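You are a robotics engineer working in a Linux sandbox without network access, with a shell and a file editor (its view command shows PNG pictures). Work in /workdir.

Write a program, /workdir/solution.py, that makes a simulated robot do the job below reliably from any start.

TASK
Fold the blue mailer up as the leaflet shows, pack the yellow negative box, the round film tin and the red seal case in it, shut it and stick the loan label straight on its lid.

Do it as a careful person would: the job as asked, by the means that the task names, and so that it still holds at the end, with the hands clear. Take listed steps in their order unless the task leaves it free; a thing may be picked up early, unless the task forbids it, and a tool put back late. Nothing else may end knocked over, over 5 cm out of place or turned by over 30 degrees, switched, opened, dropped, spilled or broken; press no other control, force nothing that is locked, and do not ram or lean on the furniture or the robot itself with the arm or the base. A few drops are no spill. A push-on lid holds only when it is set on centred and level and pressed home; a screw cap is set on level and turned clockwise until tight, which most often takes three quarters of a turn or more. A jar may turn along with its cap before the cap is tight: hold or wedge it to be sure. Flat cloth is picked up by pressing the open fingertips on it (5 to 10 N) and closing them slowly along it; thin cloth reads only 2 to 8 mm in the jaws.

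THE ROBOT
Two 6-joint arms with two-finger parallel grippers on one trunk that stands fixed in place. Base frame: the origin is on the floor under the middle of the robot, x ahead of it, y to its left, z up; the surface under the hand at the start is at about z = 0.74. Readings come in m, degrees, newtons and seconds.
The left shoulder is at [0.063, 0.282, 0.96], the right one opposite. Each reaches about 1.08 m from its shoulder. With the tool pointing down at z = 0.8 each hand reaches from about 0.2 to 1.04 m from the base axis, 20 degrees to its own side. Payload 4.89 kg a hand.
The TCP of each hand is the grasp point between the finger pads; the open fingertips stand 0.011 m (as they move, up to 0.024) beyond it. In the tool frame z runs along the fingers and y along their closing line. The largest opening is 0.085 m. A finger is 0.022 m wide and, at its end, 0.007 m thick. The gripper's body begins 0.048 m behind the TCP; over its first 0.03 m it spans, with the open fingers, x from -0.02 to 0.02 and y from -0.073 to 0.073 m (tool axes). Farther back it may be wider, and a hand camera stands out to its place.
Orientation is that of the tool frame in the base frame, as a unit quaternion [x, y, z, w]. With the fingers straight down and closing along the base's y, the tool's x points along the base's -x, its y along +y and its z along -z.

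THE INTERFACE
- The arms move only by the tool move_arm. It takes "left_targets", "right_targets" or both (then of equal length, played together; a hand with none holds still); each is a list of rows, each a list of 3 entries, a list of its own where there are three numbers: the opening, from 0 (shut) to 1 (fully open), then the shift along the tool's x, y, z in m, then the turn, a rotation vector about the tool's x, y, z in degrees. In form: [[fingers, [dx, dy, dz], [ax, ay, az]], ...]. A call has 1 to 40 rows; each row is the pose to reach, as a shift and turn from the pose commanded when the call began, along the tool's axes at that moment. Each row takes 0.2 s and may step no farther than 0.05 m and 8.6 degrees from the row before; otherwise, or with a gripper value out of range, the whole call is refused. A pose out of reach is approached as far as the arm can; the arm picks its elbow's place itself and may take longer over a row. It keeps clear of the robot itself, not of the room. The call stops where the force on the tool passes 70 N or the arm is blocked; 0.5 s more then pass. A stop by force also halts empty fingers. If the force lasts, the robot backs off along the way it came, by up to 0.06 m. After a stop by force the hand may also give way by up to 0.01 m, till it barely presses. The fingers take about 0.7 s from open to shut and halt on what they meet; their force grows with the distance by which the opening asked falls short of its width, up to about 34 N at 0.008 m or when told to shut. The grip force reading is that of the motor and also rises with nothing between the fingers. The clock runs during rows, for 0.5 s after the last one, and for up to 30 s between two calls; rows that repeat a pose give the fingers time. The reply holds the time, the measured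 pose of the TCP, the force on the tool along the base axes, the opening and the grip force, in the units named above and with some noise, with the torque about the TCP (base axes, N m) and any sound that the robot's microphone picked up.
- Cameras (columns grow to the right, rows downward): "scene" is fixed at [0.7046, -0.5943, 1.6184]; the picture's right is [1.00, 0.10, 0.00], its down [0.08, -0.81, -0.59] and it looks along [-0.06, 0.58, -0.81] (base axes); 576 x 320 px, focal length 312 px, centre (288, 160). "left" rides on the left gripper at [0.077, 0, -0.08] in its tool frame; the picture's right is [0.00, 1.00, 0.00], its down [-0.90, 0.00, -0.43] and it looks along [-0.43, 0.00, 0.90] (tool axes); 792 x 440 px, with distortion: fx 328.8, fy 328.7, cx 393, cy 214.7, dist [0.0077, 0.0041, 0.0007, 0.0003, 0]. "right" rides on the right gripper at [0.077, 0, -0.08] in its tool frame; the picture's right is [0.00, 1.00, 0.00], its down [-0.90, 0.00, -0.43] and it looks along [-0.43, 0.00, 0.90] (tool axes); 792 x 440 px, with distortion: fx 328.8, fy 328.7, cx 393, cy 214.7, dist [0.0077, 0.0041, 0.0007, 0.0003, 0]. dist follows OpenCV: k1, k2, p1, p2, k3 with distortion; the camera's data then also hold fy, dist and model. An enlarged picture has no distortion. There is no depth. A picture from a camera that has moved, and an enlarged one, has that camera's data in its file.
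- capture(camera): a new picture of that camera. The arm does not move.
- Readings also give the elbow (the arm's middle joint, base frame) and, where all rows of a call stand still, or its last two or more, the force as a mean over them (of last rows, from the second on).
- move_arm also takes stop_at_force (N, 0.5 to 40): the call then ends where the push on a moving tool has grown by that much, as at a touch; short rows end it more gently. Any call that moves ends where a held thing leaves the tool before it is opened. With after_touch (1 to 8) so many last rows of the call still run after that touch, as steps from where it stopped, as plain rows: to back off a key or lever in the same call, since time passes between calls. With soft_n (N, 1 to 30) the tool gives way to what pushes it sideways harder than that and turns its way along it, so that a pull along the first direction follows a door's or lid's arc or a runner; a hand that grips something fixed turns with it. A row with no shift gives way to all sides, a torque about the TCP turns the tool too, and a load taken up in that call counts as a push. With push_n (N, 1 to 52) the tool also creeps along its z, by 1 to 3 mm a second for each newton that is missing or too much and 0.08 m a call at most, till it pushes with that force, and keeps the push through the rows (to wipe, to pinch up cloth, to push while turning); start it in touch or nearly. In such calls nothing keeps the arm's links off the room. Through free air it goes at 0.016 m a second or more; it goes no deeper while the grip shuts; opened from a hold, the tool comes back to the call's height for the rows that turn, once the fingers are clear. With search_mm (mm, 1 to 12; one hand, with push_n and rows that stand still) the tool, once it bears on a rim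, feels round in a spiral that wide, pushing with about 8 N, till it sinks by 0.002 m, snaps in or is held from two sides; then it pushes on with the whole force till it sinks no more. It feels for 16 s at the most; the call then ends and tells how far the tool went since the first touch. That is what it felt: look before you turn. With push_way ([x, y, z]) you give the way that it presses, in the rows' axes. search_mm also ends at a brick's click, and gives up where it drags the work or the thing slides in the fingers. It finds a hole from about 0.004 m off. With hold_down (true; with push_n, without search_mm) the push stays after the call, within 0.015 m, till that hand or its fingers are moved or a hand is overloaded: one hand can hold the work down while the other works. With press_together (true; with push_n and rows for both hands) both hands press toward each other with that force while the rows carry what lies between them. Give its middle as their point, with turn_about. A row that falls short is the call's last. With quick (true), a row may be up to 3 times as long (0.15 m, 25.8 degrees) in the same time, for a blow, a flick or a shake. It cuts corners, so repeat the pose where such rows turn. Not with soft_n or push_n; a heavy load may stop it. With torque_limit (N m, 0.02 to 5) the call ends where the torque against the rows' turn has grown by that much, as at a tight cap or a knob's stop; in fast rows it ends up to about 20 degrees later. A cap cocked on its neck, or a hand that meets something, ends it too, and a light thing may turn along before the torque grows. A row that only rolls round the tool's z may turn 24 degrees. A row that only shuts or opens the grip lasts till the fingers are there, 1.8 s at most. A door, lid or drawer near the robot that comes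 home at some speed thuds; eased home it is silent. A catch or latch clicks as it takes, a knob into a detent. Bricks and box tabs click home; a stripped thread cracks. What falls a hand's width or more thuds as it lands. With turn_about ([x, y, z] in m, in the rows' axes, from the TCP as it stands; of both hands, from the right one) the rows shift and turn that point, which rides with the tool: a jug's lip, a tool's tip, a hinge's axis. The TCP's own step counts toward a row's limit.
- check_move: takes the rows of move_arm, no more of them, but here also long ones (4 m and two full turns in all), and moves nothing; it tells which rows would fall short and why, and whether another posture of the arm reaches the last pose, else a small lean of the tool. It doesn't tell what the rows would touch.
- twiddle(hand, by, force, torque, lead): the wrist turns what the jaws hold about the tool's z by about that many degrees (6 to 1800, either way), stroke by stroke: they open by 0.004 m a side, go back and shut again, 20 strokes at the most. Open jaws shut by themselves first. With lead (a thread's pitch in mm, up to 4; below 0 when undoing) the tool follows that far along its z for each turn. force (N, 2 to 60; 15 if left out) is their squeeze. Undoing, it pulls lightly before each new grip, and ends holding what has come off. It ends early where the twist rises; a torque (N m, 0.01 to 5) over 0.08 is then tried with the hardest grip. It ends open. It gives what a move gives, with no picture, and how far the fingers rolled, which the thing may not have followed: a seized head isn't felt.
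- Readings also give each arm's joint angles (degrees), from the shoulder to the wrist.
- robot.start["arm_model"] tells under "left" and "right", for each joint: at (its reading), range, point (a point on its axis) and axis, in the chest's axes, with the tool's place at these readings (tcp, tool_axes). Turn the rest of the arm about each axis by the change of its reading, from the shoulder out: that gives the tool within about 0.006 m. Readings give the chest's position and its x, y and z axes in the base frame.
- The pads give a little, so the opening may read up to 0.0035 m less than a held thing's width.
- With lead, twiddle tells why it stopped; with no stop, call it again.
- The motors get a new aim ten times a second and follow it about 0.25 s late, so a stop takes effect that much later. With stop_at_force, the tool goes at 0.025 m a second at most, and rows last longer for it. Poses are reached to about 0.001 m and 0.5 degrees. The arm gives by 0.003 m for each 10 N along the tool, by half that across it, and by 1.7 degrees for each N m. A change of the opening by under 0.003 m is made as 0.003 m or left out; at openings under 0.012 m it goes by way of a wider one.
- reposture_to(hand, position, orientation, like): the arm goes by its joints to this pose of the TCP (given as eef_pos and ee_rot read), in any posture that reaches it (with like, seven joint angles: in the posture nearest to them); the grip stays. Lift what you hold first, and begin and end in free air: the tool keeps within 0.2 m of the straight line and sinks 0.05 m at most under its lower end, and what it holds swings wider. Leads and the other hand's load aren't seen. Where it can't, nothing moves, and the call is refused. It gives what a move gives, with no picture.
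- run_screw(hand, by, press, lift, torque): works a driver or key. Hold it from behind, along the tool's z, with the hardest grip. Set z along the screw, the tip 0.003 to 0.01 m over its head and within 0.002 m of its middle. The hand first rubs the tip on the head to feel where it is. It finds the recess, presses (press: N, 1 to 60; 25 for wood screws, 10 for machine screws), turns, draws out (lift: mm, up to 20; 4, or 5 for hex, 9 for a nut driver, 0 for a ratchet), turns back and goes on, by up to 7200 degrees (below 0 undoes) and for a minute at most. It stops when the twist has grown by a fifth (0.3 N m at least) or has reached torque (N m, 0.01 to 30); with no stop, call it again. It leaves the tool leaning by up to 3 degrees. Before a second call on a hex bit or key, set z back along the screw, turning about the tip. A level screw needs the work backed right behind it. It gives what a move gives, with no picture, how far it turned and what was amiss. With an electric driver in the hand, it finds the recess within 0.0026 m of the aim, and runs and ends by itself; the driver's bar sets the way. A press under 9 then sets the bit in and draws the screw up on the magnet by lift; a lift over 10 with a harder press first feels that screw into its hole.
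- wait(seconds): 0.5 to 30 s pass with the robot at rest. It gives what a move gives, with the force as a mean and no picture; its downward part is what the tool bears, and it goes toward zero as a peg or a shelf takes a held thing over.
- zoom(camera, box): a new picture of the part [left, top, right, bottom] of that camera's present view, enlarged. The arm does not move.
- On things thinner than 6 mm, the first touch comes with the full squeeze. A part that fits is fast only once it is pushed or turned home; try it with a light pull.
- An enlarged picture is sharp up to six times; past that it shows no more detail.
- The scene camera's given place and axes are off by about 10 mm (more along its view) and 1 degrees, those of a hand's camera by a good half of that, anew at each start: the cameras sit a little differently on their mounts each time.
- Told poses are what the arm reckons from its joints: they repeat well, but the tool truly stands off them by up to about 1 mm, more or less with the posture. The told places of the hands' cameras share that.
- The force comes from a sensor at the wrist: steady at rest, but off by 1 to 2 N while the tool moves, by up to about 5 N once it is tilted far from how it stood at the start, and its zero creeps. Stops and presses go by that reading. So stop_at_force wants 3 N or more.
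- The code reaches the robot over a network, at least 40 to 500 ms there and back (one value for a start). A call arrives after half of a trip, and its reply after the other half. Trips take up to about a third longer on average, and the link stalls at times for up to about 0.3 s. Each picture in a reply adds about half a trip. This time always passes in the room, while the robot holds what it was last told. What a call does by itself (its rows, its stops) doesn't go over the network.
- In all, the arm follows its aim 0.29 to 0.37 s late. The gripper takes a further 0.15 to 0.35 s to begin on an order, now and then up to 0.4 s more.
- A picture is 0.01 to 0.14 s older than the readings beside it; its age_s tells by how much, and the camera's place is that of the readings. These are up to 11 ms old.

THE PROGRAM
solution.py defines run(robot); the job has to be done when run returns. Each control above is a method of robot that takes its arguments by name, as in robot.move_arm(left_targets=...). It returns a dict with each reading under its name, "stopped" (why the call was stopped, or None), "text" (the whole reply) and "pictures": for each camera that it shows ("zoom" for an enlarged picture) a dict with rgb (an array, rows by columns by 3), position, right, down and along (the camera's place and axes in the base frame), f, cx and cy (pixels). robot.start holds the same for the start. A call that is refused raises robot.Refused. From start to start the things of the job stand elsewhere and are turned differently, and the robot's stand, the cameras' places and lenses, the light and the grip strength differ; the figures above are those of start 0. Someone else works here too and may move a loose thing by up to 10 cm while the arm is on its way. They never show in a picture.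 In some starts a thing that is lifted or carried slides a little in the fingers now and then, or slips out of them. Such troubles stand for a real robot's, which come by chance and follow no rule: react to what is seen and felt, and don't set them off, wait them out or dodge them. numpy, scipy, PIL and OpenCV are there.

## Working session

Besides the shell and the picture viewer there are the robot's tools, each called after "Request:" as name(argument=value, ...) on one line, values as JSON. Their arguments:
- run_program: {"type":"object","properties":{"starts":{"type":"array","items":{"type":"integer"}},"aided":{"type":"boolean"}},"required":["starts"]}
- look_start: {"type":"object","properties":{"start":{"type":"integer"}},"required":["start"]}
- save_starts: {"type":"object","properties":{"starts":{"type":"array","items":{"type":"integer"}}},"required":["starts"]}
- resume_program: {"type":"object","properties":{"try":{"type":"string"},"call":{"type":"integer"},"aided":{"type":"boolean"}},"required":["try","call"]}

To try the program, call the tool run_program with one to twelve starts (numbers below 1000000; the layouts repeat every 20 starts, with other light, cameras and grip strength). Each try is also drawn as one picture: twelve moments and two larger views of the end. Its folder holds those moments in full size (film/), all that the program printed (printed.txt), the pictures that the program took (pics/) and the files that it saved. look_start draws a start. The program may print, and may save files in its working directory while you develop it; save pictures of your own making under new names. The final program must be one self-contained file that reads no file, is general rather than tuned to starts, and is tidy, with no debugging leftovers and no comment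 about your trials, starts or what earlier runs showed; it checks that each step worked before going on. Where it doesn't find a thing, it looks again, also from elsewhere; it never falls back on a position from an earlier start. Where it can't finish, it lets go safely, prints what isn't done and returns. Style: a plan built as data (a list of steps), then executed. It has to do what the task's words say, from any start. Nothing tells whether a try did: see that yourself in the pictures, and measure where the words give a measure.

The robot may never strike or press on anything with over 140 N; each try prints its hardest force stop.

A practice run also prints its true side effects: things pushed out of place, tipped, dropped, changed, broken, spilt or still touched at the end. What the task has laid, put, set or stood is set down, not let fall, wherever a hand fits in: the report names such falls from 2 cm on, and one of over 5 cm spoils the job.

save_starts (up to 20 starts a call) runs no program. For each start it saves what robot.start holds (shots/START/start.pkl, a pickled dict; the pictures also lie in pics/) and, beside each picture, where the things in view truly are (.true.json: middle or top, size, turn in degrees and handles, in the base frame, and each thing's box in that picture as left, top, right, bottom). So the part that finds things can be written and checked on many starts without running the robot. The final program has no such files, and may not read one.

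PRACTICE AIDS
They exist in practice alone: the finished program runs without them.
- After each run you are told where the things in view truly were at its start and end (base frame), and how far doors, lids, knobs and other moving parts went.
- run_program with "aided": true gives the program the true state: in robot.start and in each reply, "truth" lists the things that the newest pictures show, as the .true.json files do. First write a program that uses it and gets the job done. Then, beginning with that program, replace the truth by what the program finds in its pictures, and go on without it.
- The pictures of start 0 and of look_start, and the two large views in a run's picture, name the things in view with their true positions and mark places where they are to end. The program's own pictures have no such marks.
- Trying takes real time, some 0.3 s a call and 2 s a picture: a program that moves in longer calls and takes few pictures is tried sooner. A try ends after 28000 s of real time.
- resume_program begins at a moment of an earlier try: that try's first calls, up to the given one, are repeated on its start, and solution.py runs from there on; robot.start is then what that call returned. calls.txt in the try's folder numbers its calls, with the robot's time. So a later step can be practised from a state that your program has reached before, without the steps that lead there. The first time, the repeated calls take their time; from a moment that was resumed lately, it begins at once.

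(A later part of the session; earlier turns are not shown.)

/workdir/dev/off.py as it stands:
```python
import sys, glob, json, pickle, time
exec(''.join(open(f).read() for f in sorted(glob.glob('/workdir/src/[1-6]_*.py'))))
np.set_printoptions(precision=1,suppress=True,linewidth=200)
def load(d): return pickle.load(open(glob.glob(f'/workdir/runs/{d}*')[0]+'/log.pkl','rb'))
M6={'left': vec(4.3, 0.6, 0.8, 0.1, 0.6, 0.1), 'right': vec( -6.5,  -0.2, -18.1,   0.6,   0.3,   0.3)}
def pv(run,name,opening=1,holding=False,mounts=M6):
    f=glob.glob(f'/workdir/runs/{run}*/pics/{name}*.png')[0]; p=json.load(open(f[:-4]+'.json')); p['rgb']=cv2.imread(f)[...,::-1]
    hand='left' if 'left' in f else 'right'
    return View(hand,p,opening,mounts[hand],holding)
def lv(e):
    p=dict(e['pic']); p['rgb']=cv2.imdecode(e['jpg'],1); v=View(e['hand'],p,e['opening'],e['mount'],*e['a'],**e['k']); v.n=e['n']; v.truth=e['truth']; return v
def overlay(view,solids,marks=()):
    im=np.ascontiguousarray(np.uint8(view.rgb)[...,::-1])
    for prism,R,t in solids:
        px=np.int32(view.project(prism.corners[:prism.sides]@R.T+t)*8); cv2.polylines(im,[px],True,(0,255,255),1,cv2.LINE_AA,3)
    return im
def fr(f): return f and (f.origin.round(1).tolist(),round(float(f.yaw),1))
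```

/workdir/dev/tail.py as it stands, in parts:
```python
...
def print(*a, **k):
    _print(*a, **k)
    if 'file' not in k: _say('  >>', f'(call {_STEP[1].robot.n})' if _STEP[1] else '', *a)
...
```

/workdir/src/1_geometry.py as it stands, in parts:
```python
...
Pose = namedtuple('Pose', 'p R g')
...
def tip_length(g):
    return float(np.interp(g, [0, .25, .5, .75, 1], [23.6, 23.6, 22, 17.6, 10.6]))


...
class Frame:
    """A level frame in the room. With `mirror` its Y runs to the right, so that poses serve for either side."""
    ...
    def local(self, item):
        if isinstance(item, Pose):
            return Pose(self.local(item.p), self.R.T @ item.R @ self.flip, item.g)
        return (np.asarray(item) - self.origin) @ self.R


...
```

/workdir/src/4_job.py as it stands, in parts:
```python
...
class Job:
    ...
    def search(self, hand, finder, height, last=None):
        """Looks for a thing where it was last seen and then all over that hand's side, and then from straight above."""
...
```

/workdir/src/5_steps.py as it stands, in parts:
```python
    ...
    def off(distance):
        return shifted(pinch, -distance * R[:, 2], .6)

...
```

Request:
run_program(starts=[100,103,109,114], aided=true)

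```text
start 100: the program ran to its end; ended at 752 s after 334 calls; force stops 0; side effects: none; picture: runs/048_start100/film.png
truly, at the start (base frame, m): blue mailer middle [0.624, -0.036, 0.741], turned -112.0 degrees; yellow negative box middle [0.538, 0.319, 0.753], turned 92.0 degrees; blue mailer inside top [0.628, -0.037, 0.743], turned -112.0 degrees; round film tin middle [0.619, 0.321, 0.753], turned 92.0 degrees; red seal case middle [0.7, 0.323, 0.753], turned 92.0 degrees; loan label middle [0.66, -0.345, 0.815], turned -94.0 degrees; blue mailer right wall top middle [0.559, -0.198, 0.741], turned to 0.0 degrees (shut 90.0, open 0.0); blue mailer right inner wall middle [0.547, -0.23, 0.741], turned to 0.0 degrees (shut 90.0, open 0.0); blue mailer right outer wall middle [0.572, -0.166, 0.741], turned to 0.0 degrees (shut 90.0, open 0.0); blue mailer right front ear middle [0.49, -0.124, 0.741], turned to -0.0 degrees (shut 90.0, open 0.0); blue mailer right back ear middle [0.66, -0.193, 0.741], turned to 0.0 degrees (shut 90.0, open 0.0); pine loan tray middle [0.618, 0.321, 0.745], turned 92.0 degrees; label feeder middle [0.696, -0.347, 0.777], turned -94.0 degrees; blue mailer front wall middle [0.538, -0.001, 0.741], turned to 0.0 degrees (shut 90.0, open 0.0); blue mailer back wall middle [0.711, -0.07, 0.741], turned to -0.0 degrees (shut 90.0, open 0.0); blue mailer right lid wing middle [0.752, -0.216, 0.741], turned to 0.0 degrees (shut 90.0, open 0.0)
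truly, at the end (base frame, m): blue mailer middle [0.541, -0.037, 0.741], turned -90.0 degrees; yellow negative box middle [0.538, 0.319, 0.753], turned 92.0 degrees; blue mailer inside top [0.545, -0.037, 0.743], turned -90.0 degrees; round film tin middle [0.619, 0.321, 0.753], turned 92.0 degrees; red seal case middle [0.7, 0.323, 0.753], turned 92.0 degrees; loan label middle [0.66, -0.345, 0.815], turned -94.0 degrees; blue mailer tuck flap middle [0.596, -0.037, 0.95], turned to 25.1 degrees (shut 90.0, open 0.0); blue mailer left lid wing middle [0.606, 0.083, 0.865], turned to 0.0 degrees (shut 90.0, open 0.0); blue mailer right lid wing middle [0.604, -0.158, 0.865], turned to 0.0 degrees (shut 90.0, open 0.0); blue mailer left wall top middle [0.541, 0.068, 0.804], turned to 92.3 degrees (shut 90.0, open 0.0); blue mailer right wall top middle [0.54, -0.142, 0.804], turned to 93.7 degrees (shut 90.0, open 0.0); blue mailer lid middle [0.605, -0.037, 0.864], turned to -1.6 degrees (shut 90.0, open 0.0); blue mailer left outer wall middle [0.541, 0.072, 0.773], turned to 89.6 degrees (shut 90.0, open 0.0); blue mailer right outer wall middle [0.54, -0.145, 0.773], turned to 89.6 degrees (shut 90.0, open 0.0); blue mailer left inner wall middle [0.541, 0.064, 0.773], turned to 87.1 degrees (shut 90.0, open 0.0); blue mailer right inner wall middle [0.54, -0.138, 0.773], turned to 85.7 degrees (shut 90.0, open 0.0)
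truly, parts that move: blue mailer right wall top turns from 90 (shut) to 0 (open) degrees: 0 at the start, 0 to 99 on the way, 93.7 at the end; blue mailer right inner wall turns from 90 (shut) to 0 (open) degrees: 0 at the start, 0 to 109.5 on the way, 85.7 at the end; blue mailer right outer wall turns from 90 (shut) to 0 (open) degrees: 0 at the start, 0 to 90.4 on the way, 89.6 at the end; blue mailer right front ear turns from 90 (shut) to 0 (open) degrees: -0 at the start, -64.3 to 172 on the way, 89.6 at the end; blue mailer right back ear turns from 90 (shut) to 0 (open) degrees: 0 at the start, -61.8 to 170.6 on the way, 89.6 at the end; blue mailer front wall turns from 90 (shut) to 0 (open) degrees: 0 at the start, 0 to 157.6 on the way, 90.6 at the end; blue mailer back wall turns from 90 (shut) to 0 (open) degrees: -0 at the start, -0 to 155.9 on the way, 89.5 at the end; blue mailer right lid wing turns from 90 (shut) to 0 (open) degrees: 0 at the start, 0 to 0 on the way, 0 at the end
Not done: roll the right wall in; pack the yellow negative box; slide the yellow negative box to its end; pack the round film tin; slide the round film tin to its end; pack the red seal case; fold the right wing in; fold the left wing in; fold the flap in; shut the lid; lay the label on the lid; press the label on

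start 103: the program ran to its end; ended at 472 s after 189 calls; force stops 0; side effects: none; picture: runs/048_start103/film.png
truly, at the start (base frame, m): blue mailer middle [0.468, 0.038, 0.741], turned -101.0 degrees; yellow negative box middle [0.62, 0.395, 0.753], turned -90.0 degrees; blue mailer inside top [0.472, 0.038, 0.743], turned -101.0 degrees; round film tin middle [0.539, 0.395, 0.753], turned -90.0 degrees; red seal case middle [0.458, 0.395, 0.753], turned -90.0 degrees; loan label middle [0.574, -0.287, 0.815], turned -91.0 degrees; blue mailer right back ear middle [0.534, -0.109, 0.741], turned to 0.0 degrees (shut 90.0, open 0.0); blue mailer right lid wing middle [0.628, -0.115, 0.741], turned to 0.0 degrees (shut 90.0, open 0.0); pine loan tray middle [0.54, 0.395, 0.745], turned -90.0 degrees; blue mailer right outer wall middle [0.442, -0.099, 0.741], turned to 0.0 degrees (shut 90.0, open 0.0); blue mailer back wall middle [0.56, 0.021, 0.741], turned to 0.0 degrees (shut 90.0, open 0.0); blue mailer right wall top middle [0.436, -0.133, 0.741], turned to 0.0 degrees (shut 90.0, open 0.0); blue mailer lid middle [0.65, 0.004, 0.741], turned to 0.0 degrees (shut 90.0, open 0.0); blue mailer right inner wall middle [0.429, -0.167, 0.741], turned to 0.0 degrees (shut 90.0, open 0.0); label feeder middle [0.611, -0.288, 0.777], turned -91.0 degrees; blue mailer right front ear middle [0.354, -0.074, 0.741], turned to -0.0 degrees (shut 90.0, open 0.0)
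truly, at the end (base frame, m): blue mailer middle [0.445, 0.152, 0.803], turned -120.0 degrees; yellow negative box middle [0.62, 0.395, 0.753], turned -90.0 degrees; blue mailer inside top [0.447, 0.151, 0.799], turned -120.0 degrees; round film tin middle [0.539, 0.395, 0.753], turned -90.0 degrees; red seal case middle [0.458, 0.395, 0.753], turned -90.0 degrees; loan label middle [0.574, -0.287, 0.815], turned -91.0 degrees; blue mailer front wall middle [0.468, 0.139, 0.868], turned to 87.1 degrees (shut 90.0, open 0.0); blue mailer right front ear middle [0.413, 0.039, 0.842], turned to 71.1 degrees (shut 90.0, open 0.0); blue mailer left front ear middle [0.523, 0.229, 0.841], turned to 88.3 degrees (shut 90.0, open 0.0); blue mailer right outer wall middle [0.376, 0.03, 0.803], turned to 0.3 degrees (shut 90.0, open 0.0); blue mailer left wall top middle [0.564, 0.253, 0.807], turned to 37.6 degrees (shut 90.0, open 0.0); blue mailer right wall top middle [0.359, 0.0, 0.803], turned to 1.0 degrees (shut 90.0, open 0.0); blue mailer left outer wall middle [0.53, 0.25, 0.805], turned to 52.4 degrees (shut 90.0, open 0.0); blue mailer right inner wall middle [0.343, -0.03, 0.803], turned to 1.1 degrees (shut 90.0, open 0.0); blue mailer left inner wall middle [0.558, 0.222, 0.807], turned to 76.7 degrees (shut 90.0, open 0.0); blue mailer right back ear middle [0.422, 0.042, 0.769], turned to 86.7 degrees (shut 90.0, open 0.0)
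truly, parts that move: blue mailer right back ear turns from 90 (shut) to 0 (open) degrees: 0 at the start, -33.3 to 168.3 on the way, 86.7 at the end; blue mailer right lid wing turns from 90 (shut) to 0 (open) degrees: 0 at the start, 0 to 0 on the way, 0 at the end; blue mailer right outer wall turns from 90 (shut) to 0 (open) degrees: 0 at the start, -15.2 to 0.3 on the way, 0.3 at the end; blue mailer back wall turns from 90 (shut) to 0 (open) degrees: 0 at the start, 0 to 155.7 on the way, 88.4 at the end; blue mailer right wall top turns from 90 (shut) to 0 (open) degrees: 0 at the start, -1.4 to 1 on the way, 1 at the end; blue mailer lid turns from 90 (shut) to 0 (open) degrees: 0 at the start, -41.7 to 12.6 on the way, 1.3 at the end; blue mailer right inner wall turns from 90 (shut) to 0 (open) degrees: 0 at the start, -0.2 to 1.1 on the way, 1.1 at the end; blue mailer right front ear turns from 90 (shut) to 0 (open) degrees: -0 at the start, -64.3 to 172 on the way, 71.1 at the end
    vector_fun = VectorFunction(
        fun_wrapped,
    ...<6 lines>...
        workers=workers
    )
    self.J, dct = approx_derivative(
                  ~~~~~~~~~~~~~~~~~^
        self.fun_wrapped, self.x, f0=self.f, **finite_diff_options
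        ^^^^^^^^^^^^^^^^^^^^^^^^^^^^^^^^^^^^^^^^^^^^^^^^^^^^^^^^^^
    )
    ^
    J, _nfev = _dense_difference(fun_wrapped, x0, f0, h,
               ~~~~~~~~~~~~~~~~~^^^^^^^^^^^^^^^^^^^^^^^^
                             use_one_sided, method,
                             ^^^^^^^^^^^^^^^^^^^^^^
                             mf)
                             ^^^
    df = [f_eval - f0 for f_eval in f_evals]
                                    ^^^^^^^
    f = np.atleast_1d(self.fun(x, *self.args, **self.kwargs))
                      ~~~~~~~~^^^^^^^^^^^^^^^^^^^^^^^^^^^^^^
    return np.atleast_1d(self.fun(x))
                         ~~~~~~~~^^^
    return self.f(x, *self.args, **self.kwargs)
           ~~~~~~^^^^^^^^^^^^^^^^^^^^^^^^^^^^^^
  File "solution.py", line 465, in cost
    miss = misses(trial) / (reach / 4)
           ~~~~~~^^^^^^^
  File "solution.py", line 461, in misses
    ((view.project(np.einsum('nij,nj->ni', R[e.solid], e.marks) + t[e.solid]) - e.found) * e.normals).sum(1)
                                           ~^^^^^^^^^
IndexError: index 15 is out of bounds for axis 0 with size 15

start 109: the program ran to its end; ended at 946 s after 441 calls; force stops 0; side effects: none; picture: runs/048_start109/film.png
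truly, at the start (base frame, m): blue mailer middle [0.568, -0.066, 0.741], turned -131.0 degrees; yellow negative box middle [0.547, 0.42, 0.753], turned -31.0 degrees; blue mailer inside top [0.571, -0.068, 0.743], turned -131.0 degrees; round film tin middle [0.505, 0.35, 0.753], turned -31.0 degrees; red seal case middle [0.464, 0.281, 0.753], turned -31.0 degrees; loan label middle [0.582, -0.382, 0.815], turned -94.0 degrees; blue mailer lid middle [0.707, -0.187, 0.741], turned to 0.0 degrees (shut 90.0, open 0.0); blue mailer right lid wing middle [0.628, -0.278, 0.741], turned to 0.0 degrees (shut 90.0, open 0.0); label feeder middle [0.619, -0.385, 0.777], turned -94.0 degrees; blue mailer tuck flap middle [0.773, -0.245, 0.741], turned to -0.0 degrees (shut 90.0, open 0.0); blue mailer back wall middle [0.638, -0.127, 0.741], turned to -0.0 degrees (shut 90.0, open 0.0); blue mailer right back ear middle [0.55, -0.226, 0.741], turned to 0.0 degrees (shut 90.0, open 0.0); small yellow t-shirt middle [0.799, 0.453, 0.783], its own corners (two of the hem, then the upper outer ends) [[0.736, 0.465, 0.747], [0.815, 0.477, 0.747], [0.822, 0.385, 0.766], [0.743, 0.51, 0.746]], the middle of its top edge [0.89, 0.399, 0.746], 15% lying open; pine loan tray middle [0.506, 0.351, 0.745], turned -31.0 degrees; blue mailer left lid wing middle [0.787, -0.098, 0.741], turned to 0.0 degrees (shut 90.0, open 0.0); small linen hamper middle [0.795, 0.452, 0.785], turned -90.0 degrees
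truly, at the end (base frame, m): blue mailer middle [0.593, -0.04, 0.741], turned -101.0 degrees; yellow negative box middle [0.547, 0.42, 0.753], turned -31.0 degrees; blue mailer inside top [0.597, -0.041, 0.743], turned -101.0 degrees; round film tin middle [0.505, 0.35, 0.753], turned -31.0 degrees; red seal case middle [0.464, 0.281, 0.753], turned -31.0 degrees; loan label middle [0.582, -0.382, 0.815], turned -94.0 degrees; blue mailer tuck flap middle [0.648, -0.05, 0.95], turned to 24.6 degrees (shut 90.0, open 0.0); blue mailer left lid wing middle [0.677, 0.067, 0.865], turned to 4.6 degrees (shut 90.0, open 0.0); blue mailer right lid wing middle [0.634, -0.17, 0.865], turned to 0.0 degrees (shut 90.0, open 0.0); blue mailer left wall top middle [0.612, 0.063, 0.804], turned to 93.7 degrees (shut 90.0, open 0.0); blue mailer lid middle [0.657, -0.052, 0.864], turned to -0.4 degrees (shut 90.0, open 0.0); blue mailer left outer wall middle [0.613, 0.067, 0.773], turned to 89.6 degrees (shut 90.0, open 0.0); blue mailer left inner wall middle [0.612, 0.06, 0.773], turned to 85.7 degrees (shut 90.0, open 0.0); blue mailer left front ear middle [0.58, 0.07, 0.771], turned to 89.6 degrees (shut 90.0, open 0.0); blue mailer right front ear middle [0.541, -0.136, 0.771], turned to 90.9 degrees (shut 90.0, open 0.0); blue mailer right back ear middle [0.607, -0.151, 0.772], turned to 86.0 degrees (shut 90.0, open 0.0)
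truly, parts that move: blue mailer lid turns from 90 (shut) to 0 (open) degrees: 0 at the start, -41.6 to 13.2 on the way, -0.4 at the end; blue mailer right lid wing turns from 90 (shut) to 0 (open) degrees: 0 at the start, 0 to 0 on the way, 0 at the end; blue mailer tuck flap turns from 90 (shut) to 0 (open) degrees: -0 at the start, -0 to 89.6 on the way, 24.6 at the end; blue mailer back wall turns from 90 (shut) to 0 (open) degrees: -0 at the start, -0 to 156 on the way, 88.5 at the end; blue mailer right back ear turns from 90 (shut) to 0 (open) degrees: 0 at the start, -62.2 to 166.6 on the way, 86 at the end; blue mailer left lid wing turns from 90 (shut) to 0 (open) degrees: 0 at the start, 0 to 4.6 on the way, 4.6 at the end; blue mailer left front ear turns from 90 (shut) to 0 (open) degrees: -0 at the start, -65.3 to 172 on the way, 89.6 at the end; blue mailer left inner wall turns from 90 (shut) to 0 (open) degrees: 0 at the start, 0 to 132.8 on the way, 85.7 at the end
Not done: roll the left wall in; roll the right wall in; pack the yellow negative box; slide the yellow negative box to its end; pack the round film tin; slide the round film tin to its end; pack the red seal case; fold the right wing in; fold the left wing in; fold the flap in; shut the lid; lay the label on the lid; press the label on

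start 114: the program ran to its end; ended at 766 s after 257 calls; force stops 0; side effects: none; picture: runs/048_start114/film.png
truly, at the start (base frame, m): blue mailer middle [0.561, -0.051, 0.741], turned -138.0 degrees; yellow negative box middle [0.62, 0.245, 0.753], turned -90.0 degrees; blue mailer inside top [0.564, -0.054, 0.743], turned -138.0 degrees; round film tin middle [0.539, 0.245, 0.753], turned -90.0 degrees; red seal case middle [0.458, 0.245, 0.753], turned -90.0 degrees; loan label middle [0.555, -0.467, 0.815], turned -84.0 degrees; blue mailer right lid wing middle [0.597, -0.269, 0.741], turned to 0.0 degrees (shut 90.0, open 0.0); blue mailer lid middle [0.685, -0.187, 0.741], turned to 0.0 degrees (shut 90.0, open 0.0); blue mailer right back ear middle [0.525, -0.208, 0.741], turned to 0.0 degrees (shut 90.0, open 0.0); label feeder middle [0.592, -0.463, 0.777], turned -84.0 degrees; blue mailer tuck flap middle [0.744, -0.252, 0.741], turned to -0.0 degrees (shut 90.0, open 0.0); pine loan tray middle [0.54, 0.245, 0.745], turned -90.0 degrees; blue mailer back wall middle [0.624, -0.12, 0.741], turned to -0.0 degrees (shut 90.0, open 0.0); blue mailer left front ear middle [0.597, 0.106, 0.741], turned to -0.0 degrees (shut 90.0, open 0.0); blue mailer right outer wall middle [0.457, -0.145, 0.741], turned to 0.0 degrees (shut 90.0, open 0.0); blue mailer right wall top middle [0.432, -0.168, 0.741], turned to 0.0 degrees (shut 90.0, open 0.0)
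truly, at the end (base frame, m): blue mailer middle [0.498, 0.035, 0.803], turned -129.0 degrees; yellow negative box middle [0.62, 0.245, 0.753], turned -90.0 degrees; blue mailer inside top [0.5, 0.033, 0.799], turned -129.0 degrees; round film tin middle [0.539, 0.245, 0.753], turned -90.0 degrees; red seal case middle [0.458, 0.245, 0.753], turned -90.0 degrees; loan label middle [0.555, -0.467, 0.815], turned -84.0 degrees; blue mailer right front ear middle [0.444, -0.074, 0.842], turned to 60.0 degrees (shut 90.0, open 0.0); blue mailer left front ear middle [0.585, 0.1, 0.838], turned to 89.4 degrees (shut 90.0, open 0.0); blue mailer front wall middle [0.518, 0.019, 0.866], turned to 91.7 degrees (shut 90.0, open 0.0); blue mailer left outer wall middle [0.598, 0.118, 0.805], turned to 52.6 degrees (shut 90.0, open 0.0); blue mailer left wall top middle [0.632, 0.115, 0.808], turned to 36.2 degrees (shut 90.0, open 0.0); blue mailer left inner wall middle [0.621, 0.085, 0.808], turned to 77.8 degrees (shut 90.0, open 0.0); blue mailer right wall top middle [0.388, -0.101, 0.803], turned to 1.2 degrees (shut 90.0, open 0.0); blue mailer right outer wall middle [0.41, -0.074, 0.803], turned to -1.0 degrees (shut 90.0, open 0.0); blue mailer right inner wall middle [0.367, -0.128, 0.803], turned to 1.3 degrees (shut 90.0, open 0.0); blue mailer right back ear middle [0.46, -0.07, 0.769], turned to 87.7 degrees (shut 90.0, open 0.0)
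truly, parts that move: blue mailer right lid wing turns from 90 (shut) to 0 (open) degrees: 0 at the start, 0 to 0 on the way, 0 at the end; blue mailer lid turns from 90 (shut) to 0 (open) degrees: 0 at the start, -41.9 to 9.8 on the way, 0.5 at the end; blue mailer right back ear turns from 90 (shut) to 0 (open) degrees: 0 at the start, -62.3 to 167 on the way, 87.7 at the end; blue mailer tuck flap turns from 90 (shut) to 0 (open) degrees: -0 at the start, -0 to 90.2 on the way, 24.9 at the end; blue mailer back wall turns from 90 (shut) to 0 (open) degrees: -0 at the start, -0 to 156 on the way, 84.9 at the end; blue mailer left front ear turns from 90 (shut) to 0 (open) degrees: -0 at the start, -67.2 to 172 on the way, 89.4 at the end; blue mailer right outer wall turns from 90 (shut) to 0 (open) degrees: 0 at the start, -16 to 0.3 on the way, -1 at the end; blue mailer right wall top turns from 90 (shut) to 0 (open) degrees: 0 at the start, -0.6 to 1.2 on the way, 1.2 at the end
Gave up: the mailer is not to be made out
Not done: roll the left wall in; roll the right wall in; pack the yellow negative box; slide the yellow negative box to its end; pack the round film tin; slide the round film tin to its end; pack the red seal case; fold the right wing in; fold the left wing in; fold the flap in; shut the lid; lay the label on the lid; press the label on
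```

```bash
cd /workdir; for d in runs/048*; do echo == $d; cut -c1-230 $d/log.txt; done
```

```text
== runs/048_start100
[0] call 0 t=0 find the mailer, the tray and the label
  track [16, 17] fit 0.87 0.9s x=624 y=-34 yaw=-22
[1] call 17 t=23 fold the back wall up
  track [27, 28] fit 0.84 0.9s x=536 y=-21 yaw=-6
  track [56, 57] fit 0.89 2.0s x=535 y=-22 yaw=-7 back=89 lid=-19 flap=25 Lback ear=-33 Rback ear=-33
[2] call 57 t=134 fold the front wall up
  track [79, 80] fit 0.98 1.6s x=538 y=-22 yaw=-6 front=92 Lfront ear=-36 Rfront ear=-34
[3] call 80 t=197 fold the right ears in
  track [90, 91] fit 0.97 0.9s x=545 y=-19 yaw=-2 back=80
  track [101, 102] fit 0.97 1.0s x=545 y=-18 yaw=-2
  track [112, 113] fit 0.96 1.1s x=545 y=-18 yaw=-2
  track [123, 124] fit 0.97 1.1s x=545 y=-18 yaw=-2
  track [140, 141] fit 0.97 2.1s x=546 y=-18 yaw=-2 front=81 Rfront ear=91 Rback ear=92
[4] call 141 t=322 fold the left ears in
  track [157, 158] fit 0.96 2.1s x=547 y=-18 yaw=-2 back=75 Lfront ear=92 Lback ear=87
[5] call 158 t=377 stand the front and back walls upright
  track [172, 173] fit 0.94 1.9s x=547 y=-18 yaw=-1 front=92 back=91 lid=0
[6] call 173 t=420 roll the left wall in
  track [183, 184] fit 0.71 1.1s x=545 y=-39 yaw=-1 Lwing=-5(0!) Rwing=-5(0!)
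    call 210  [] {'left': [-2, 5, 36]} [10.5]
    call 211  [] {'left': [-2, 5, 41]} [9.9]
    call 213  [] {'left': [2, 3, 45]} [9.9]
  track [218, 219] fit 0.74 2.1s x=542 y=-38 yaw=-2 flap=36(25!) Louter=90 Ltop=94 Linner=86 Lwing=-1 Rwing=-0
[7] call 219 t=515 roll the right wall in
    call 241  [] {'right': [-3, 8, 37]} [21.3]
    call 242  [] {'right': [-5, 8, 45]} [21.3]
    call 243  [] {'right': [-5, 7, 51]} [21.3]
    call 244  [] {'right': [-5, 7, 53]} [21.3]
    call 245  [] {'right': [-2, 0, 34]} [13.2]
    call 246  [] {'right': [-3, 1, 43]} [12.9]
    call 247  [] {'right': [-6, 1, 51]} [12.9]
    call 248  [] {'right': [-4, 1, 58]} [12.9]
  track [253, 254] fit 0.64 1.9s x=541 y=-38 yaw=-1 flap=37(25!) Router=90 Rtop=72 Rinner=92(108!)
    call 270  ['heard: click, click'] {'right': [0, 2, 10]} [9.6]
  track [275, 276] fit 0.63 1.9s x=542 y=-37 yaw=-1 flap=38(25!) Rtop=42(80!) Rinner=98
    call 297  [] {'right': [-2, 1, 37]} [9.6]
    call 298  [] {'right': [-2, 1, 44]} [9.6]
    call 299  [] {'right': [-2, 1, 52]} [9.6]
  track [304, 305] fit 0.66 1.5s x=541 y=-37 yaw=-1 flap=37(25!) Rtop=42(94!) Rinner=98(86!)
    call 326  [] {'right': [-2, 0, 39]} [10.5]
    call 327  [] {'right': [-2, 1, 45]} [10.5]
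    call 328  [] {'right': [-1, 0, 53]} [10.5]
  track [333, 334] fit 0.63 2.3s x=541 y=-36 yaw=-0 flap=37(25!) Rtop=49(94!) Rinner=98(86!)
  >> (call 334) Not done: roll the right wall in; pack the yellow negative box; slide the yellow negative box to its end; pack the round film tin; slide the round film tin to its end; pack the red seal case; fold the right wing in
end call 334 t=752 cpu=43
== runs/048_start103
[0] call 0 t=0 find the mailer, the tray and the label
  track [16, 17] fit 0.83 0.9s x=469 y=38 yaw=-11
[1] call 17 t=23 fold the back wall up
  track [27, 28] fit 0.82 1.0s x=501 y=37 yaw=-1
  track [56, 57] fit 0.85 2.6s x=500 y=38 yaw=-0 back=89 lid=-20 flap=25 Lback ear=-34 Rback ear=-33
[2] call 57 t=132 fold the front wall up
  track [79, 80] fit 0.96 1.9s x=501 y=38 yaw=0 front=92 Lfront ear=-37 Rfront ear=-35
[3] call 80 t=193 fold the right ears in
  track [90, 91] fit 0.97 1.0s x=581 y=54 yaw=-1 back=83
  track [107, 108] fit 0.97 2.2s x=582 y=54 yaw=-1 front=81 Rfront ear=90 Rback ear=87
[4] call 108 t=267 fold the left ears in
  track [124, 125] fit 0.94 3.0s x=582 y=54 yaw=-1 back=76 Lfront ear=93 Lback ear=88
[5] call 125 t=322 stand the front and back walls upright
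  track [139, 140] fit 0.91 1.5s x=584 y=53 yaw=-1 front=92 back=92 lid=1
[6] call 140 t=366 roll the left wall in
  track [150, 151] fit 0.92 4.6s x=526 y=31 yaw=-4 front=86
    call 156  [] {'right': [-8, -3, 32]} [0.0]
    call 177  [] {'left': [-3, 2, 35]} [10.9]
    call 178  [] {'left': [-3, 2, 43]} [10.9]
    call 179  [] {'left': [-3, 2, 50]} [10.9]
    call 180  [] {'left': [-2, 2, 58]} [10.9]
  track [185, 186] fit 0.09 7.9s x=521(445!) y=193(152!) yaw=-9(-30!) front=91 back=-58 Louter=82(52!) Ltop=88(38!) Linner=92(77!) Lwing=3 Rfront ear=90(71!)
Traceback (most recent call last):
  File "solution.py", line 1572, in run
    _run(R)
    ~~~~^^^
  File "solution.py", line 1464, in run
    done = carry_out(job, step, PLAN[k + 1:])
  File "solution.py", line 1548, in carry_out
    return _carry(job, step, later)
  File "solution.py", line 1455, in carry_out
    job.look(step.expected)
    ~~~~~~~~^^^^^^^^^^^^^^^
  File "solution.py", line 736, in look
    self.mailer, fit = track(self.views, before, expected)
                       ~~~~~^^^^^^^^^^^^^^^^^^^^^^^^^^^^^^
  File "solution.py", line 1520, in track
    m, fit = _track(views, before, expected, *a, **k)
             ~~~~~~^^^^^^^^^^^^^^^^^^^^^^^^^^^^^^^^^^
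  File "solution.py", line 615, in track
    mailer, fit = max((mailer, fit), *(settle(start, (30, 20, 12, 8, 4, 2)) for start in (before.changed(expected), before)),
                  ~~~^^^^^^^^^^^^^^^^^^^^^^^^^^^^^^^^^^^^^^^^^^^^^^^^^^^^^^^^^^^^^^^^^^^^^^^^^^^^^^^^^^^^^^^^^^^^^^^^^^^^^^^^
  File "solution.py", line 615, in <genexpr>
    mailer, fit = max((mailer, fit), *(settle(start, (30, 20, 12, 8, 4, 2)) for start in (before.changed(expected), before)),
                                       ~~~~~~^^^^^^^^^^^^^^^^^^^^^^^^^^^^^^
  File "solution.py", line 610, in settle
    return polish(mailer, (6, 3, 2.5))
  File "solution.py", line 595, in polish
    values, fit = fit_edges(views, colours, lambda trial: mailer.changed(dict(zip(keys, trial))).solids(),
                  ~~~~~~~~~^^^^^^^^^^^^^^^^^^^^^^^^^^^^^^^^^^^^^^^^^^^^^^^^^^^^^^^^^^^^^^^^^^^^^^^^^^^^^^^
  File "solution.py", line 467, in fit_edges
    values = least_squares(cost, values, max_nfev=12, ftol=1e-3).x
             ~~~~~~~~~~~~~^^^^^^^^^^^^^^^^^^^^^^^^^^^^^^^^^^^^^^
  File "solution.py", line 465, in cost
    miss = misses(trial) / (reach / 4)
           ~~~~~~^^^^^^^
  File "solution.py", line 461, in misses
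    ((view.project(np.einsum('nij,nj->ni', R[e.solid], e.marks) + t[e.solid]) - e.found) * e.normals).sum(1)
                                           ~^^^^^^^^^
IndexError: index 15 is out of bounds for axis 0 with size 15

end call 189 t=472 cpu=47
== runs/048_start109
[0] call 0 t=0 find the mailer, the tray and the label
  track [16, 17] fit 0.84 0.9s x=568 y=-65 yaw=-41
[1] call 17 t=23 fold the back wall up
  track [27, 28] fit 0.86 1.0s x=567 y=-66 yaw=-40
  track [38, 39] fit 0.86 0.8s x=566 y=-65 yaw=-39
  track [49, 50] fit 0.85 0.8s x=565 y=-65 yaw=-38
  track [60, 61] fit 0.86 0.7s x=565 y=-66 yaw=-37
  track [89, 90] fit 0.88 2.7s x=564 y=-66 yaw=-39 back=88 lid=-18 flap=24 Lback ear=-35 Rback ear=-34
[2] call 90 t=191 fold the front wall up
  track [100, 101] fit 0.83 5.4s x=583 y=-54 yaw=-24 back=76 Lback ear=-25 Rback ear=-23
  track [111, 112] fit 0.89 1.1s x=583 y=-54 yaw=-23 Lback ear=-28 Rback ear=-26
  track [122, 123] fit 0.89 1.0s x=584 y=-53 yaw=-22
  track [133, 134] fit 0.90 1.0s x=584 y=-53 yaw=-22
  track [156, 157] fit 0.91 1.9s x=586 y=-53 yaw=-21
  track [167, 168] fit 0.92 1.0s x=587 y=-53 yaw=-21
  track [178, 179] fit 0.91 1.0s x=587 y=-52 yaw=-20
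  track [189, 190] fit 0.91 1.1s x=588 y=-52 yaw=-20
  track [200, 201] fit 0.89 1.0s x=588 y=-52 yaw=-20
  track [223, 224] fit 0.95 1.7s x=591 y=-53 yaw=-19 front=93 Lfront ear=-37 Rfront ear=-35
[3] call 224 t=468 fold the right ears in
  track [234, 235] fit 0.93 1.0s x=591 y=-42 yaw=-11 front=82
  track [245, 246] fit 0.94 0.7s x=590 y=-42 yaw=-11
  track [256, 257] fit 0.93 0.7s x=591 y=-41 yaw=-10
  track [267, 268] fit 0.94 0.9s x=591 y=-41 yaw=-10
  track [284, 285] fit 0.91 1.9s x=592 y=-40 yaw=-10 Rfront ear=92 Rback ear=88
[4] call 285 t=593 fold the left ears in
  track [301, 302] fit 0.87 2.2s x=592 y=-41 yaw=-10 back=76 Lfront ear=92 Lback ear=89
[5] call 302 t=650 stand the front and back walls upright
  track [316, 317] fit 0.90 1.3s x=594 y=-40 yaw=-9 front=92 back=92 lid=2
[6] call 317 t=693 roll the left wall in
    call 345  [] {'left': [-5, 2, 36]} [9.6]
    call 346  [] {'left': [-5, 2, 42]} [9.6]
    call 348  [] {'left': [-3, 1, 50]} [9.6]
  track [353, 354] fit 0.89 2.2s x=593 y=-40 yaw=-10 back=88 Louter=92 Ltop=42(93!) Linner=98(86!) Lwing=4
    call 375  [] {'left': [-5, 1, 36]} [10.8]
    call 376  [] {'left': [-5, 1, 43]} [10.8]
    call 377  [] {'left': [-5, 2, 50]} [10.8]
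  track [382, 383] fit 0.90 1.6s x=593 y=-39 yaw=-10 Ltop=41(93!) Linner=96(86!)
    call 404  [] {'left': [-2, -2, 35]} [9.6]
    call 405  [] {'left': [-5, -1, 43]} [9.6]
    call 406  [] {'left': [-5, 0, 50]} [9.9]
  track [411, 412] fit 0.86 1.7s x=593 y=-40 yaw=-10 Ltop=27(94!) Linner=106(86!)
    call 433  [] {'left': [-1, -1, 36]} [10.5]
    call 434  [] {'left': [-1, -2, 40]} [10.5]
    call 435  [] {'left': [-4, -1, 47]} [10.5]
  track [440, 441] fit 0.88 2.1s x=593 y=-40 yaw=-11 Louter=94(90!) Ltop=24(94!) Linner=118(86!)
  >> (call 441) Not done: roll the left wall in; roll the right wall in; pack the yellow negative box; slide the yellow negative box to its end; pack the round film tin; slide the round film tin to its end; pack the red seal case;
end call 441 t=946 cpu=62
== runs/048_start114
[0] call 0 t=0 find the mailer, the tray and the label
  track [16, 17] fit 0.83 1.0s x=560 y=-51 yaw=-47
[1] call 17 t=30 fold the back wall up
  track [27, 28] fit 0.87 4.2s x=551 y=-102 yaw=-24
  track [38, 39] fit 0.87 1.1s x=553 y=-102 yaw=-24
  track [49, 50] fit 0.87 1.0s x=554 y=-103 yaw=-23
  track [60, 61] fit 0.88 1.0s x=556 y=-104 yaw=-22
  track [89, 90] fit 0.90 2.6s x=556 y=-106 yaw=-23 back=89 lid=-19 flap=25 Lback ear=-34 Rback ear=-33
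[2] call 90 t=231 fold the front wall up
  track [100, 101] fit 0.85 1.4s x=572 y=-109 yaw=-14 back=80 lid=-22
  track [123, 124] fit 0.91 2.1s x=574 y=-109 yaw=-13
  track [146, 147] fit 0.90 1.2s x=576 y=-109 yaw=-12
  track [169, 170] fit 0.96 1.5s x=577 y=-110 yaw=-12 front=94 Lfront ear=-37 Rfront ear=-36
[3] call 170 t=486 fold the right ears in
  track [186, 187] fit 0.95 1.3s x=579 y=-109 yaw=-11 front=82 Rfront ear=92 Rback ear=88
[4] call 187 t=548 fold the left ears in
  track [203, 204] fit 0.95 1.9s x=579 y=-109 yaw=-11 back=76 Lfront ear=93 Lback ear=89
[5] call 204 t=610 stand the front and back walls upright
  track [218, 219] fit 0.91 1.9s x=581 y=-110 yaw=-11 front=92 back=92 lid=0
[6] call 219 t=660 roll the left wall in
    call 245  [] {'left': [-2, 5, 33]} [10.6]
    call 246  [] {'left': [-2, 6, 37]} [10.6]
    call 247  [] {'left': [-5, 8, 44]} [10.6]
    call 248  [] {'left': [-5, 8, 48]} [10.6]
  track [253, 254] fit 0.10 8.0s x=541(498!) y=8(35!) yaw=-46(-39!) back=-32(85!) Lback ear=86 Louter=58(53!) Ltop=81(36!) Linner=94(78!) Rfront ear=95(60!)
  track [256, 257] fit 0.09 8.9s x=504(498!) y=36 yaw=-43(-39!) front=105(92!) lid=-6 flap=22 Louter=62(53!) Ltop=-41(36!) Linner=96(78!) Lwing=5 Rfront ear=95(60!) Rback ear=83(88!) Router=-6(-1!)
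  >> (call 257) Gave up: the mailer is not to be made out
  >> (call 257) Not done: roll the left wall in; roll the right wall in; pack the yellow negative box; slide the yellow negative box to its end; pack the round film tin; slide the round film tin to its end; pack the red seal case;
end call 257 t=764 cpu=54
```

```bash
cd /workdir; cat > dev/show.py <<'EOF'
"""show.py RUN_START from to : plays in the mailer frame"""
exec(open('/workdir/dev/off.py').read())
L=load(sys.argv[1]); a,b=int(sys.argv[2]),int(sys.argv[3])
for e in L:
    if e['kind']=='play' and a<=e['n'][1]<=b:
        F=Frame(*e['mailer'][0]); t=e['text']
        g=lambda k:re.search(k+r'[^\[\d-]*(\[[^\]]*\]|[-\d.]+)',t)
        out=f"{e['n'][1]} t={g('clock').group(1)} "
        for h in e['paths']:
            A=F.local(Pose(*e['paths'][h][-1])); M=F.local(Pose(*e['measured'][h]))
            tip=lambda P:P.p+P.R[:,2]*tip_length(P.g)
            f=np.array(json.loads(g(h+'_wrist_force').group(1)))@F.R
            out+=f"| {h[0]} aim {tip(A)} g{A.g*85:.0f} off {M.p-A.p} F {f} w {1000*float(g(h+'_width').group(1)):.1f} "
        print(out, (e['why'] or '')[:25], [l for l in t.splitlines() if 'heard' in l] or '')
EOF
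python3 dev/show.py 048_start100 184 217; python3 dev/show.py 048_start103 170 184; sed -n 205,216p runs/048_start100/calls.txt | cut -c1-200
```

```text
185 t=443.2 | r aim [-33.  -80.   96.8] g0 off [ 0.9 -0.1  0.3] F [-0.4  0.2  1.5] w 0.0   
187 t=445.4 | r aim [ -8.  -55.   12.8] g0 off [ 0.6 -1.  -0.2] F [-1.   0.4  1.9] w 0.0   
188 t=447.1 | r aim [ -7.4 -56.   -5.5] g0 off [ 0.1  0.1 12.4] F [-0.7  0.6  2.8] w 0.0  stopped in row 5 (right h 
189 t=449.4 | r aim [ -7.3 -55.9   6.9] g0 off [ 0.  -0.1 -0.5] F [-7.  -0.5 30.4] w 0.0   
190 t=452.6 | l aim [-40. 210. 173.] g85 off [-0.5  0.4  0. ] F [0.2 0.1 1. ] w 85.2   
191 t=455.1 | l aim [ -0.  205.6   9. ] g85 off [-0.8  0.7  0.5] F [-0.   0.5  1.1] w 85.2   
192 t=456.7 | l aim [ -0.9 206.3  -2.6] g85 off [ 0.1 -0.2  6.3] F [-0.5  0.9  1.1] w 85.2  stopped in row 5 (left ha 
193 t=457.8 | l aim [ -0.  205.6   4.2] g85 off [-0.   0.2  0.3] F [-0.4  0.3  0.7] w 85.2   
194 t=461.1 | l aim [ -0.  187.6   4.2] g85 off [0.4 7.7 0. ] F [0.4 2.3 0.1] w 85.2  stopped in row 13 (left h 
195 t=468.6 | l aim [  0.4 156.9  58.5] g85 off [-0.1  1.1  1.3] F [-1.5  5.4  4.5] w 85.5   
196 t=470.3 | l aim [  0.4 195.4  84.2] g85 off [ 0.  -0.4 -0.1] F [-0.6  0.4  0. ] w 85.2   
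197 t=473.2 | l aim [ -0. 253.   6.] g0 off [-0.1 -0.  -0.5] F [-0.   0.8  0.4] w 0.0   
198 t=481.3 | l aim [15.  96.  55.9] g59 off [0.2 1.  0.5] F [0.8 0.4 2.7] w 59.7   
199 t=483.8 | r aim [-33.  -80.   96.8] g0 off [-0.8  0.9  2.4] F [-0.9  0.5  1.3] w 0.0   
200 t=485.5 | l aim [15.  87.6 44. ] g47 off [0.7 0.4 0.5] F [-0.   0.3  2. ] w 46.8   
201 t=487.0 | l aim [15.  91.9 36. ] g38 off [1.  0.2 0. ] F [ 0.1 -0.4  1.9] w 36.9   
202 t=488.4 | l aim [15.  96.1 30. ] g30 off [1.2 0.2 0.7] F [0.9 0.8 3.3] w 30.3   
203 t=489.9 | l aim [ 15.  100.4  26. ] g21 off [0.5 0.1 1.8] F [1.5 0.4 5.9] w 23.1   
204 t=491.2 | l aim [ 15.  104.2  24. ] g14 off [0.5 0.4 1.7] F [-0.9  2.3  5.2] w 16.8   
205 t=493.1 | l aim [ 15.  105.1  20. ] g10 off [0.9 0.6 2.4] F [-0.6  2.3  7.8] w 11.1   
206 t=494.8 | l aim [ 15.  105.1  13. ] g10 off [0.3 0.5 3.7] F [-1.9  1.2 11. ] w 10.5   
207 t=496.1 | l aim [ 15.  105.1  10. ] g10 off [0.3 0.6 6.2] F [-2.2  2.5 16.2] w 9.9   
208 t=497.4 | l aim [ 15.  105.1   7. ] g10 off [0.3 0.7 8.2] F [-1.9  2.5 21.6] w 9.9   
209 t=498.6 | l aim [ 15.  105.1   4. ] g10 off [ 0.3  0.6 10.8] F [-2.1  3.1 28. ] w 10.5   
210 t=500.0 | l aim [ 15.  105.1   1. ] g10 off [ 0.2  0.6 13.5] F [-2.   4.7 35.6] w 10.5   
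211 t=501.3 | l aim [ 15.  105.1  -2. ] g10 off [ 0.1  0.5 16.2] F [-1.8  4.7 40.6] w 9.9   
213 t=505.5 | l aim [ 15.  105.1  -5. ] g10 off [ 0.9 -0.4 17.1] F [ 2.1  2.8 44.8] w 9.9   
214 t=506.4 | l aim [ 15.  105.1  13. ] g10 off [ 0.1 -0.3  0.7] F [1.  0.1 7.1] w 9.9   
215 t=508.7 | l aim [ 14.8 105.1  13.3] g26 off [-0.2 -0.4  0.8] F [ 0.9 -0.4  2.3] w 25.5   
216 t=511.6 | l aim [-40. 210. 160.] g0 off [-2.4  1.1 -1.2] F [ 0.2 -0.1  0.1] w 0.0   
217 t=515.2 | l aim [-20.  175.9 335.2] g85 off [ 0.2 -0.1 -0.2] F [-1.1  0.8  0.4] w 85.2 | r aim [ -20.  -175.9  335.2] g85 off [0.  0.5 0.1] F [-0.5  0.5  0.8] w 84.9   
170 t=437.8 | l aim [ 15.  100.4  26. ] g21 off [ 0.6 -0.4  1.4] F [-1.5 -0.5  3.7] w 22.7   
171 t=439.0 | l aim [ 15.  104.2  24. ] g14 off [0.5 0.4 1. ] F [ 0.2 -1.1  4. ] w 16.4   
172 t=441.1 | l aim [ 15. 105.  20.] g10 off [1.  0.8 2.3] F [-1.6  1.8  6.7] w 11.2   
173 t=442.8 | l aim [ 15. 105.  13.] g10 off [0.9 0.8 4.1] F [ 0.5  0.8 11.6] w 10.9   
174 t=444.0 | l aim [ 15. 105.  10.] g10 off [0.6 0.9 6.4] F [-2.1  2.6 16.8] w 10.5   
175 t=445.3 | l aim [ 15. 105.   7.] g10 off [0.8 0.9 8.5] F [-3.7  0.7 22.4] w 10.9   
176 t=446.6 | l aim [ 15. 105.   4.] g10 off [ 0.8  0.9 11.2] F [-3.8  1.1 30.2] w 10.9   
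177 t=447.8 | l aim [ 15. 105.   1.] g10 off [ 0.7  1.  14. ] F [-3.5  1.5 35.3] w 10.9   
178 t=449.1 | l aim [ 15. 105.  -2.] g10 off [ 0.7  1.1 16.7] F [-3.4  1.7 42.9] w 10.9   
179 t=450.4 | l aim [ 15. 105.  -5.] g10 off [ 0.6  1.1 19.4] F [-2.7  1.6 50.3] w 10.9   
180 t=451.6 | l aim [ 15. 105.  -8.] g10 off [ 0.2  1.1 22.1] F [-2.   2.3 58.3] w 10.9   
181 t=452.5 | l aim [ 15. 105.  13.] g10 off [0.4 0.9 2.2] F [-1.7 -0.6  8.8] w 10.9   
182 t=455.0 | l aim [ 14.8 105.   13.3] g26 off [0.3 1.5 3. ] F [-0.5  0.6  1.7] w 25.9   
183 t=458.1 | l aim [-40. 210. 160.] g0 off [ 0.3  0.5 -0.6] F [-2.2 -0.5 -3.2] w 9.1   
184 t=461.6 | l aim [-20.  175.9 335.2] g85 off [-0.3  1.2  0.2] F [-0.7 -0.3 -0.4] w 85.1 | r aim [ -20.  -175.9  335.2] g85 off [ 0.4  0.7 -0.1] F [-1.9 -0.7 -0.8] w 85.1   
205 493.1 s move_arm
206 494.8 s move_arm
207 496.1 s move_arm
208 497.4 s move_arm
209 498.6 s move_arm
210 500.0 s move_arm
211 501.3 s move_arm
212 503.1 s move_arm
213 505.5 s move_arm
214 506.4 s move_arm
215 508.7 s move_arm
216 511.6 s move_arm
```

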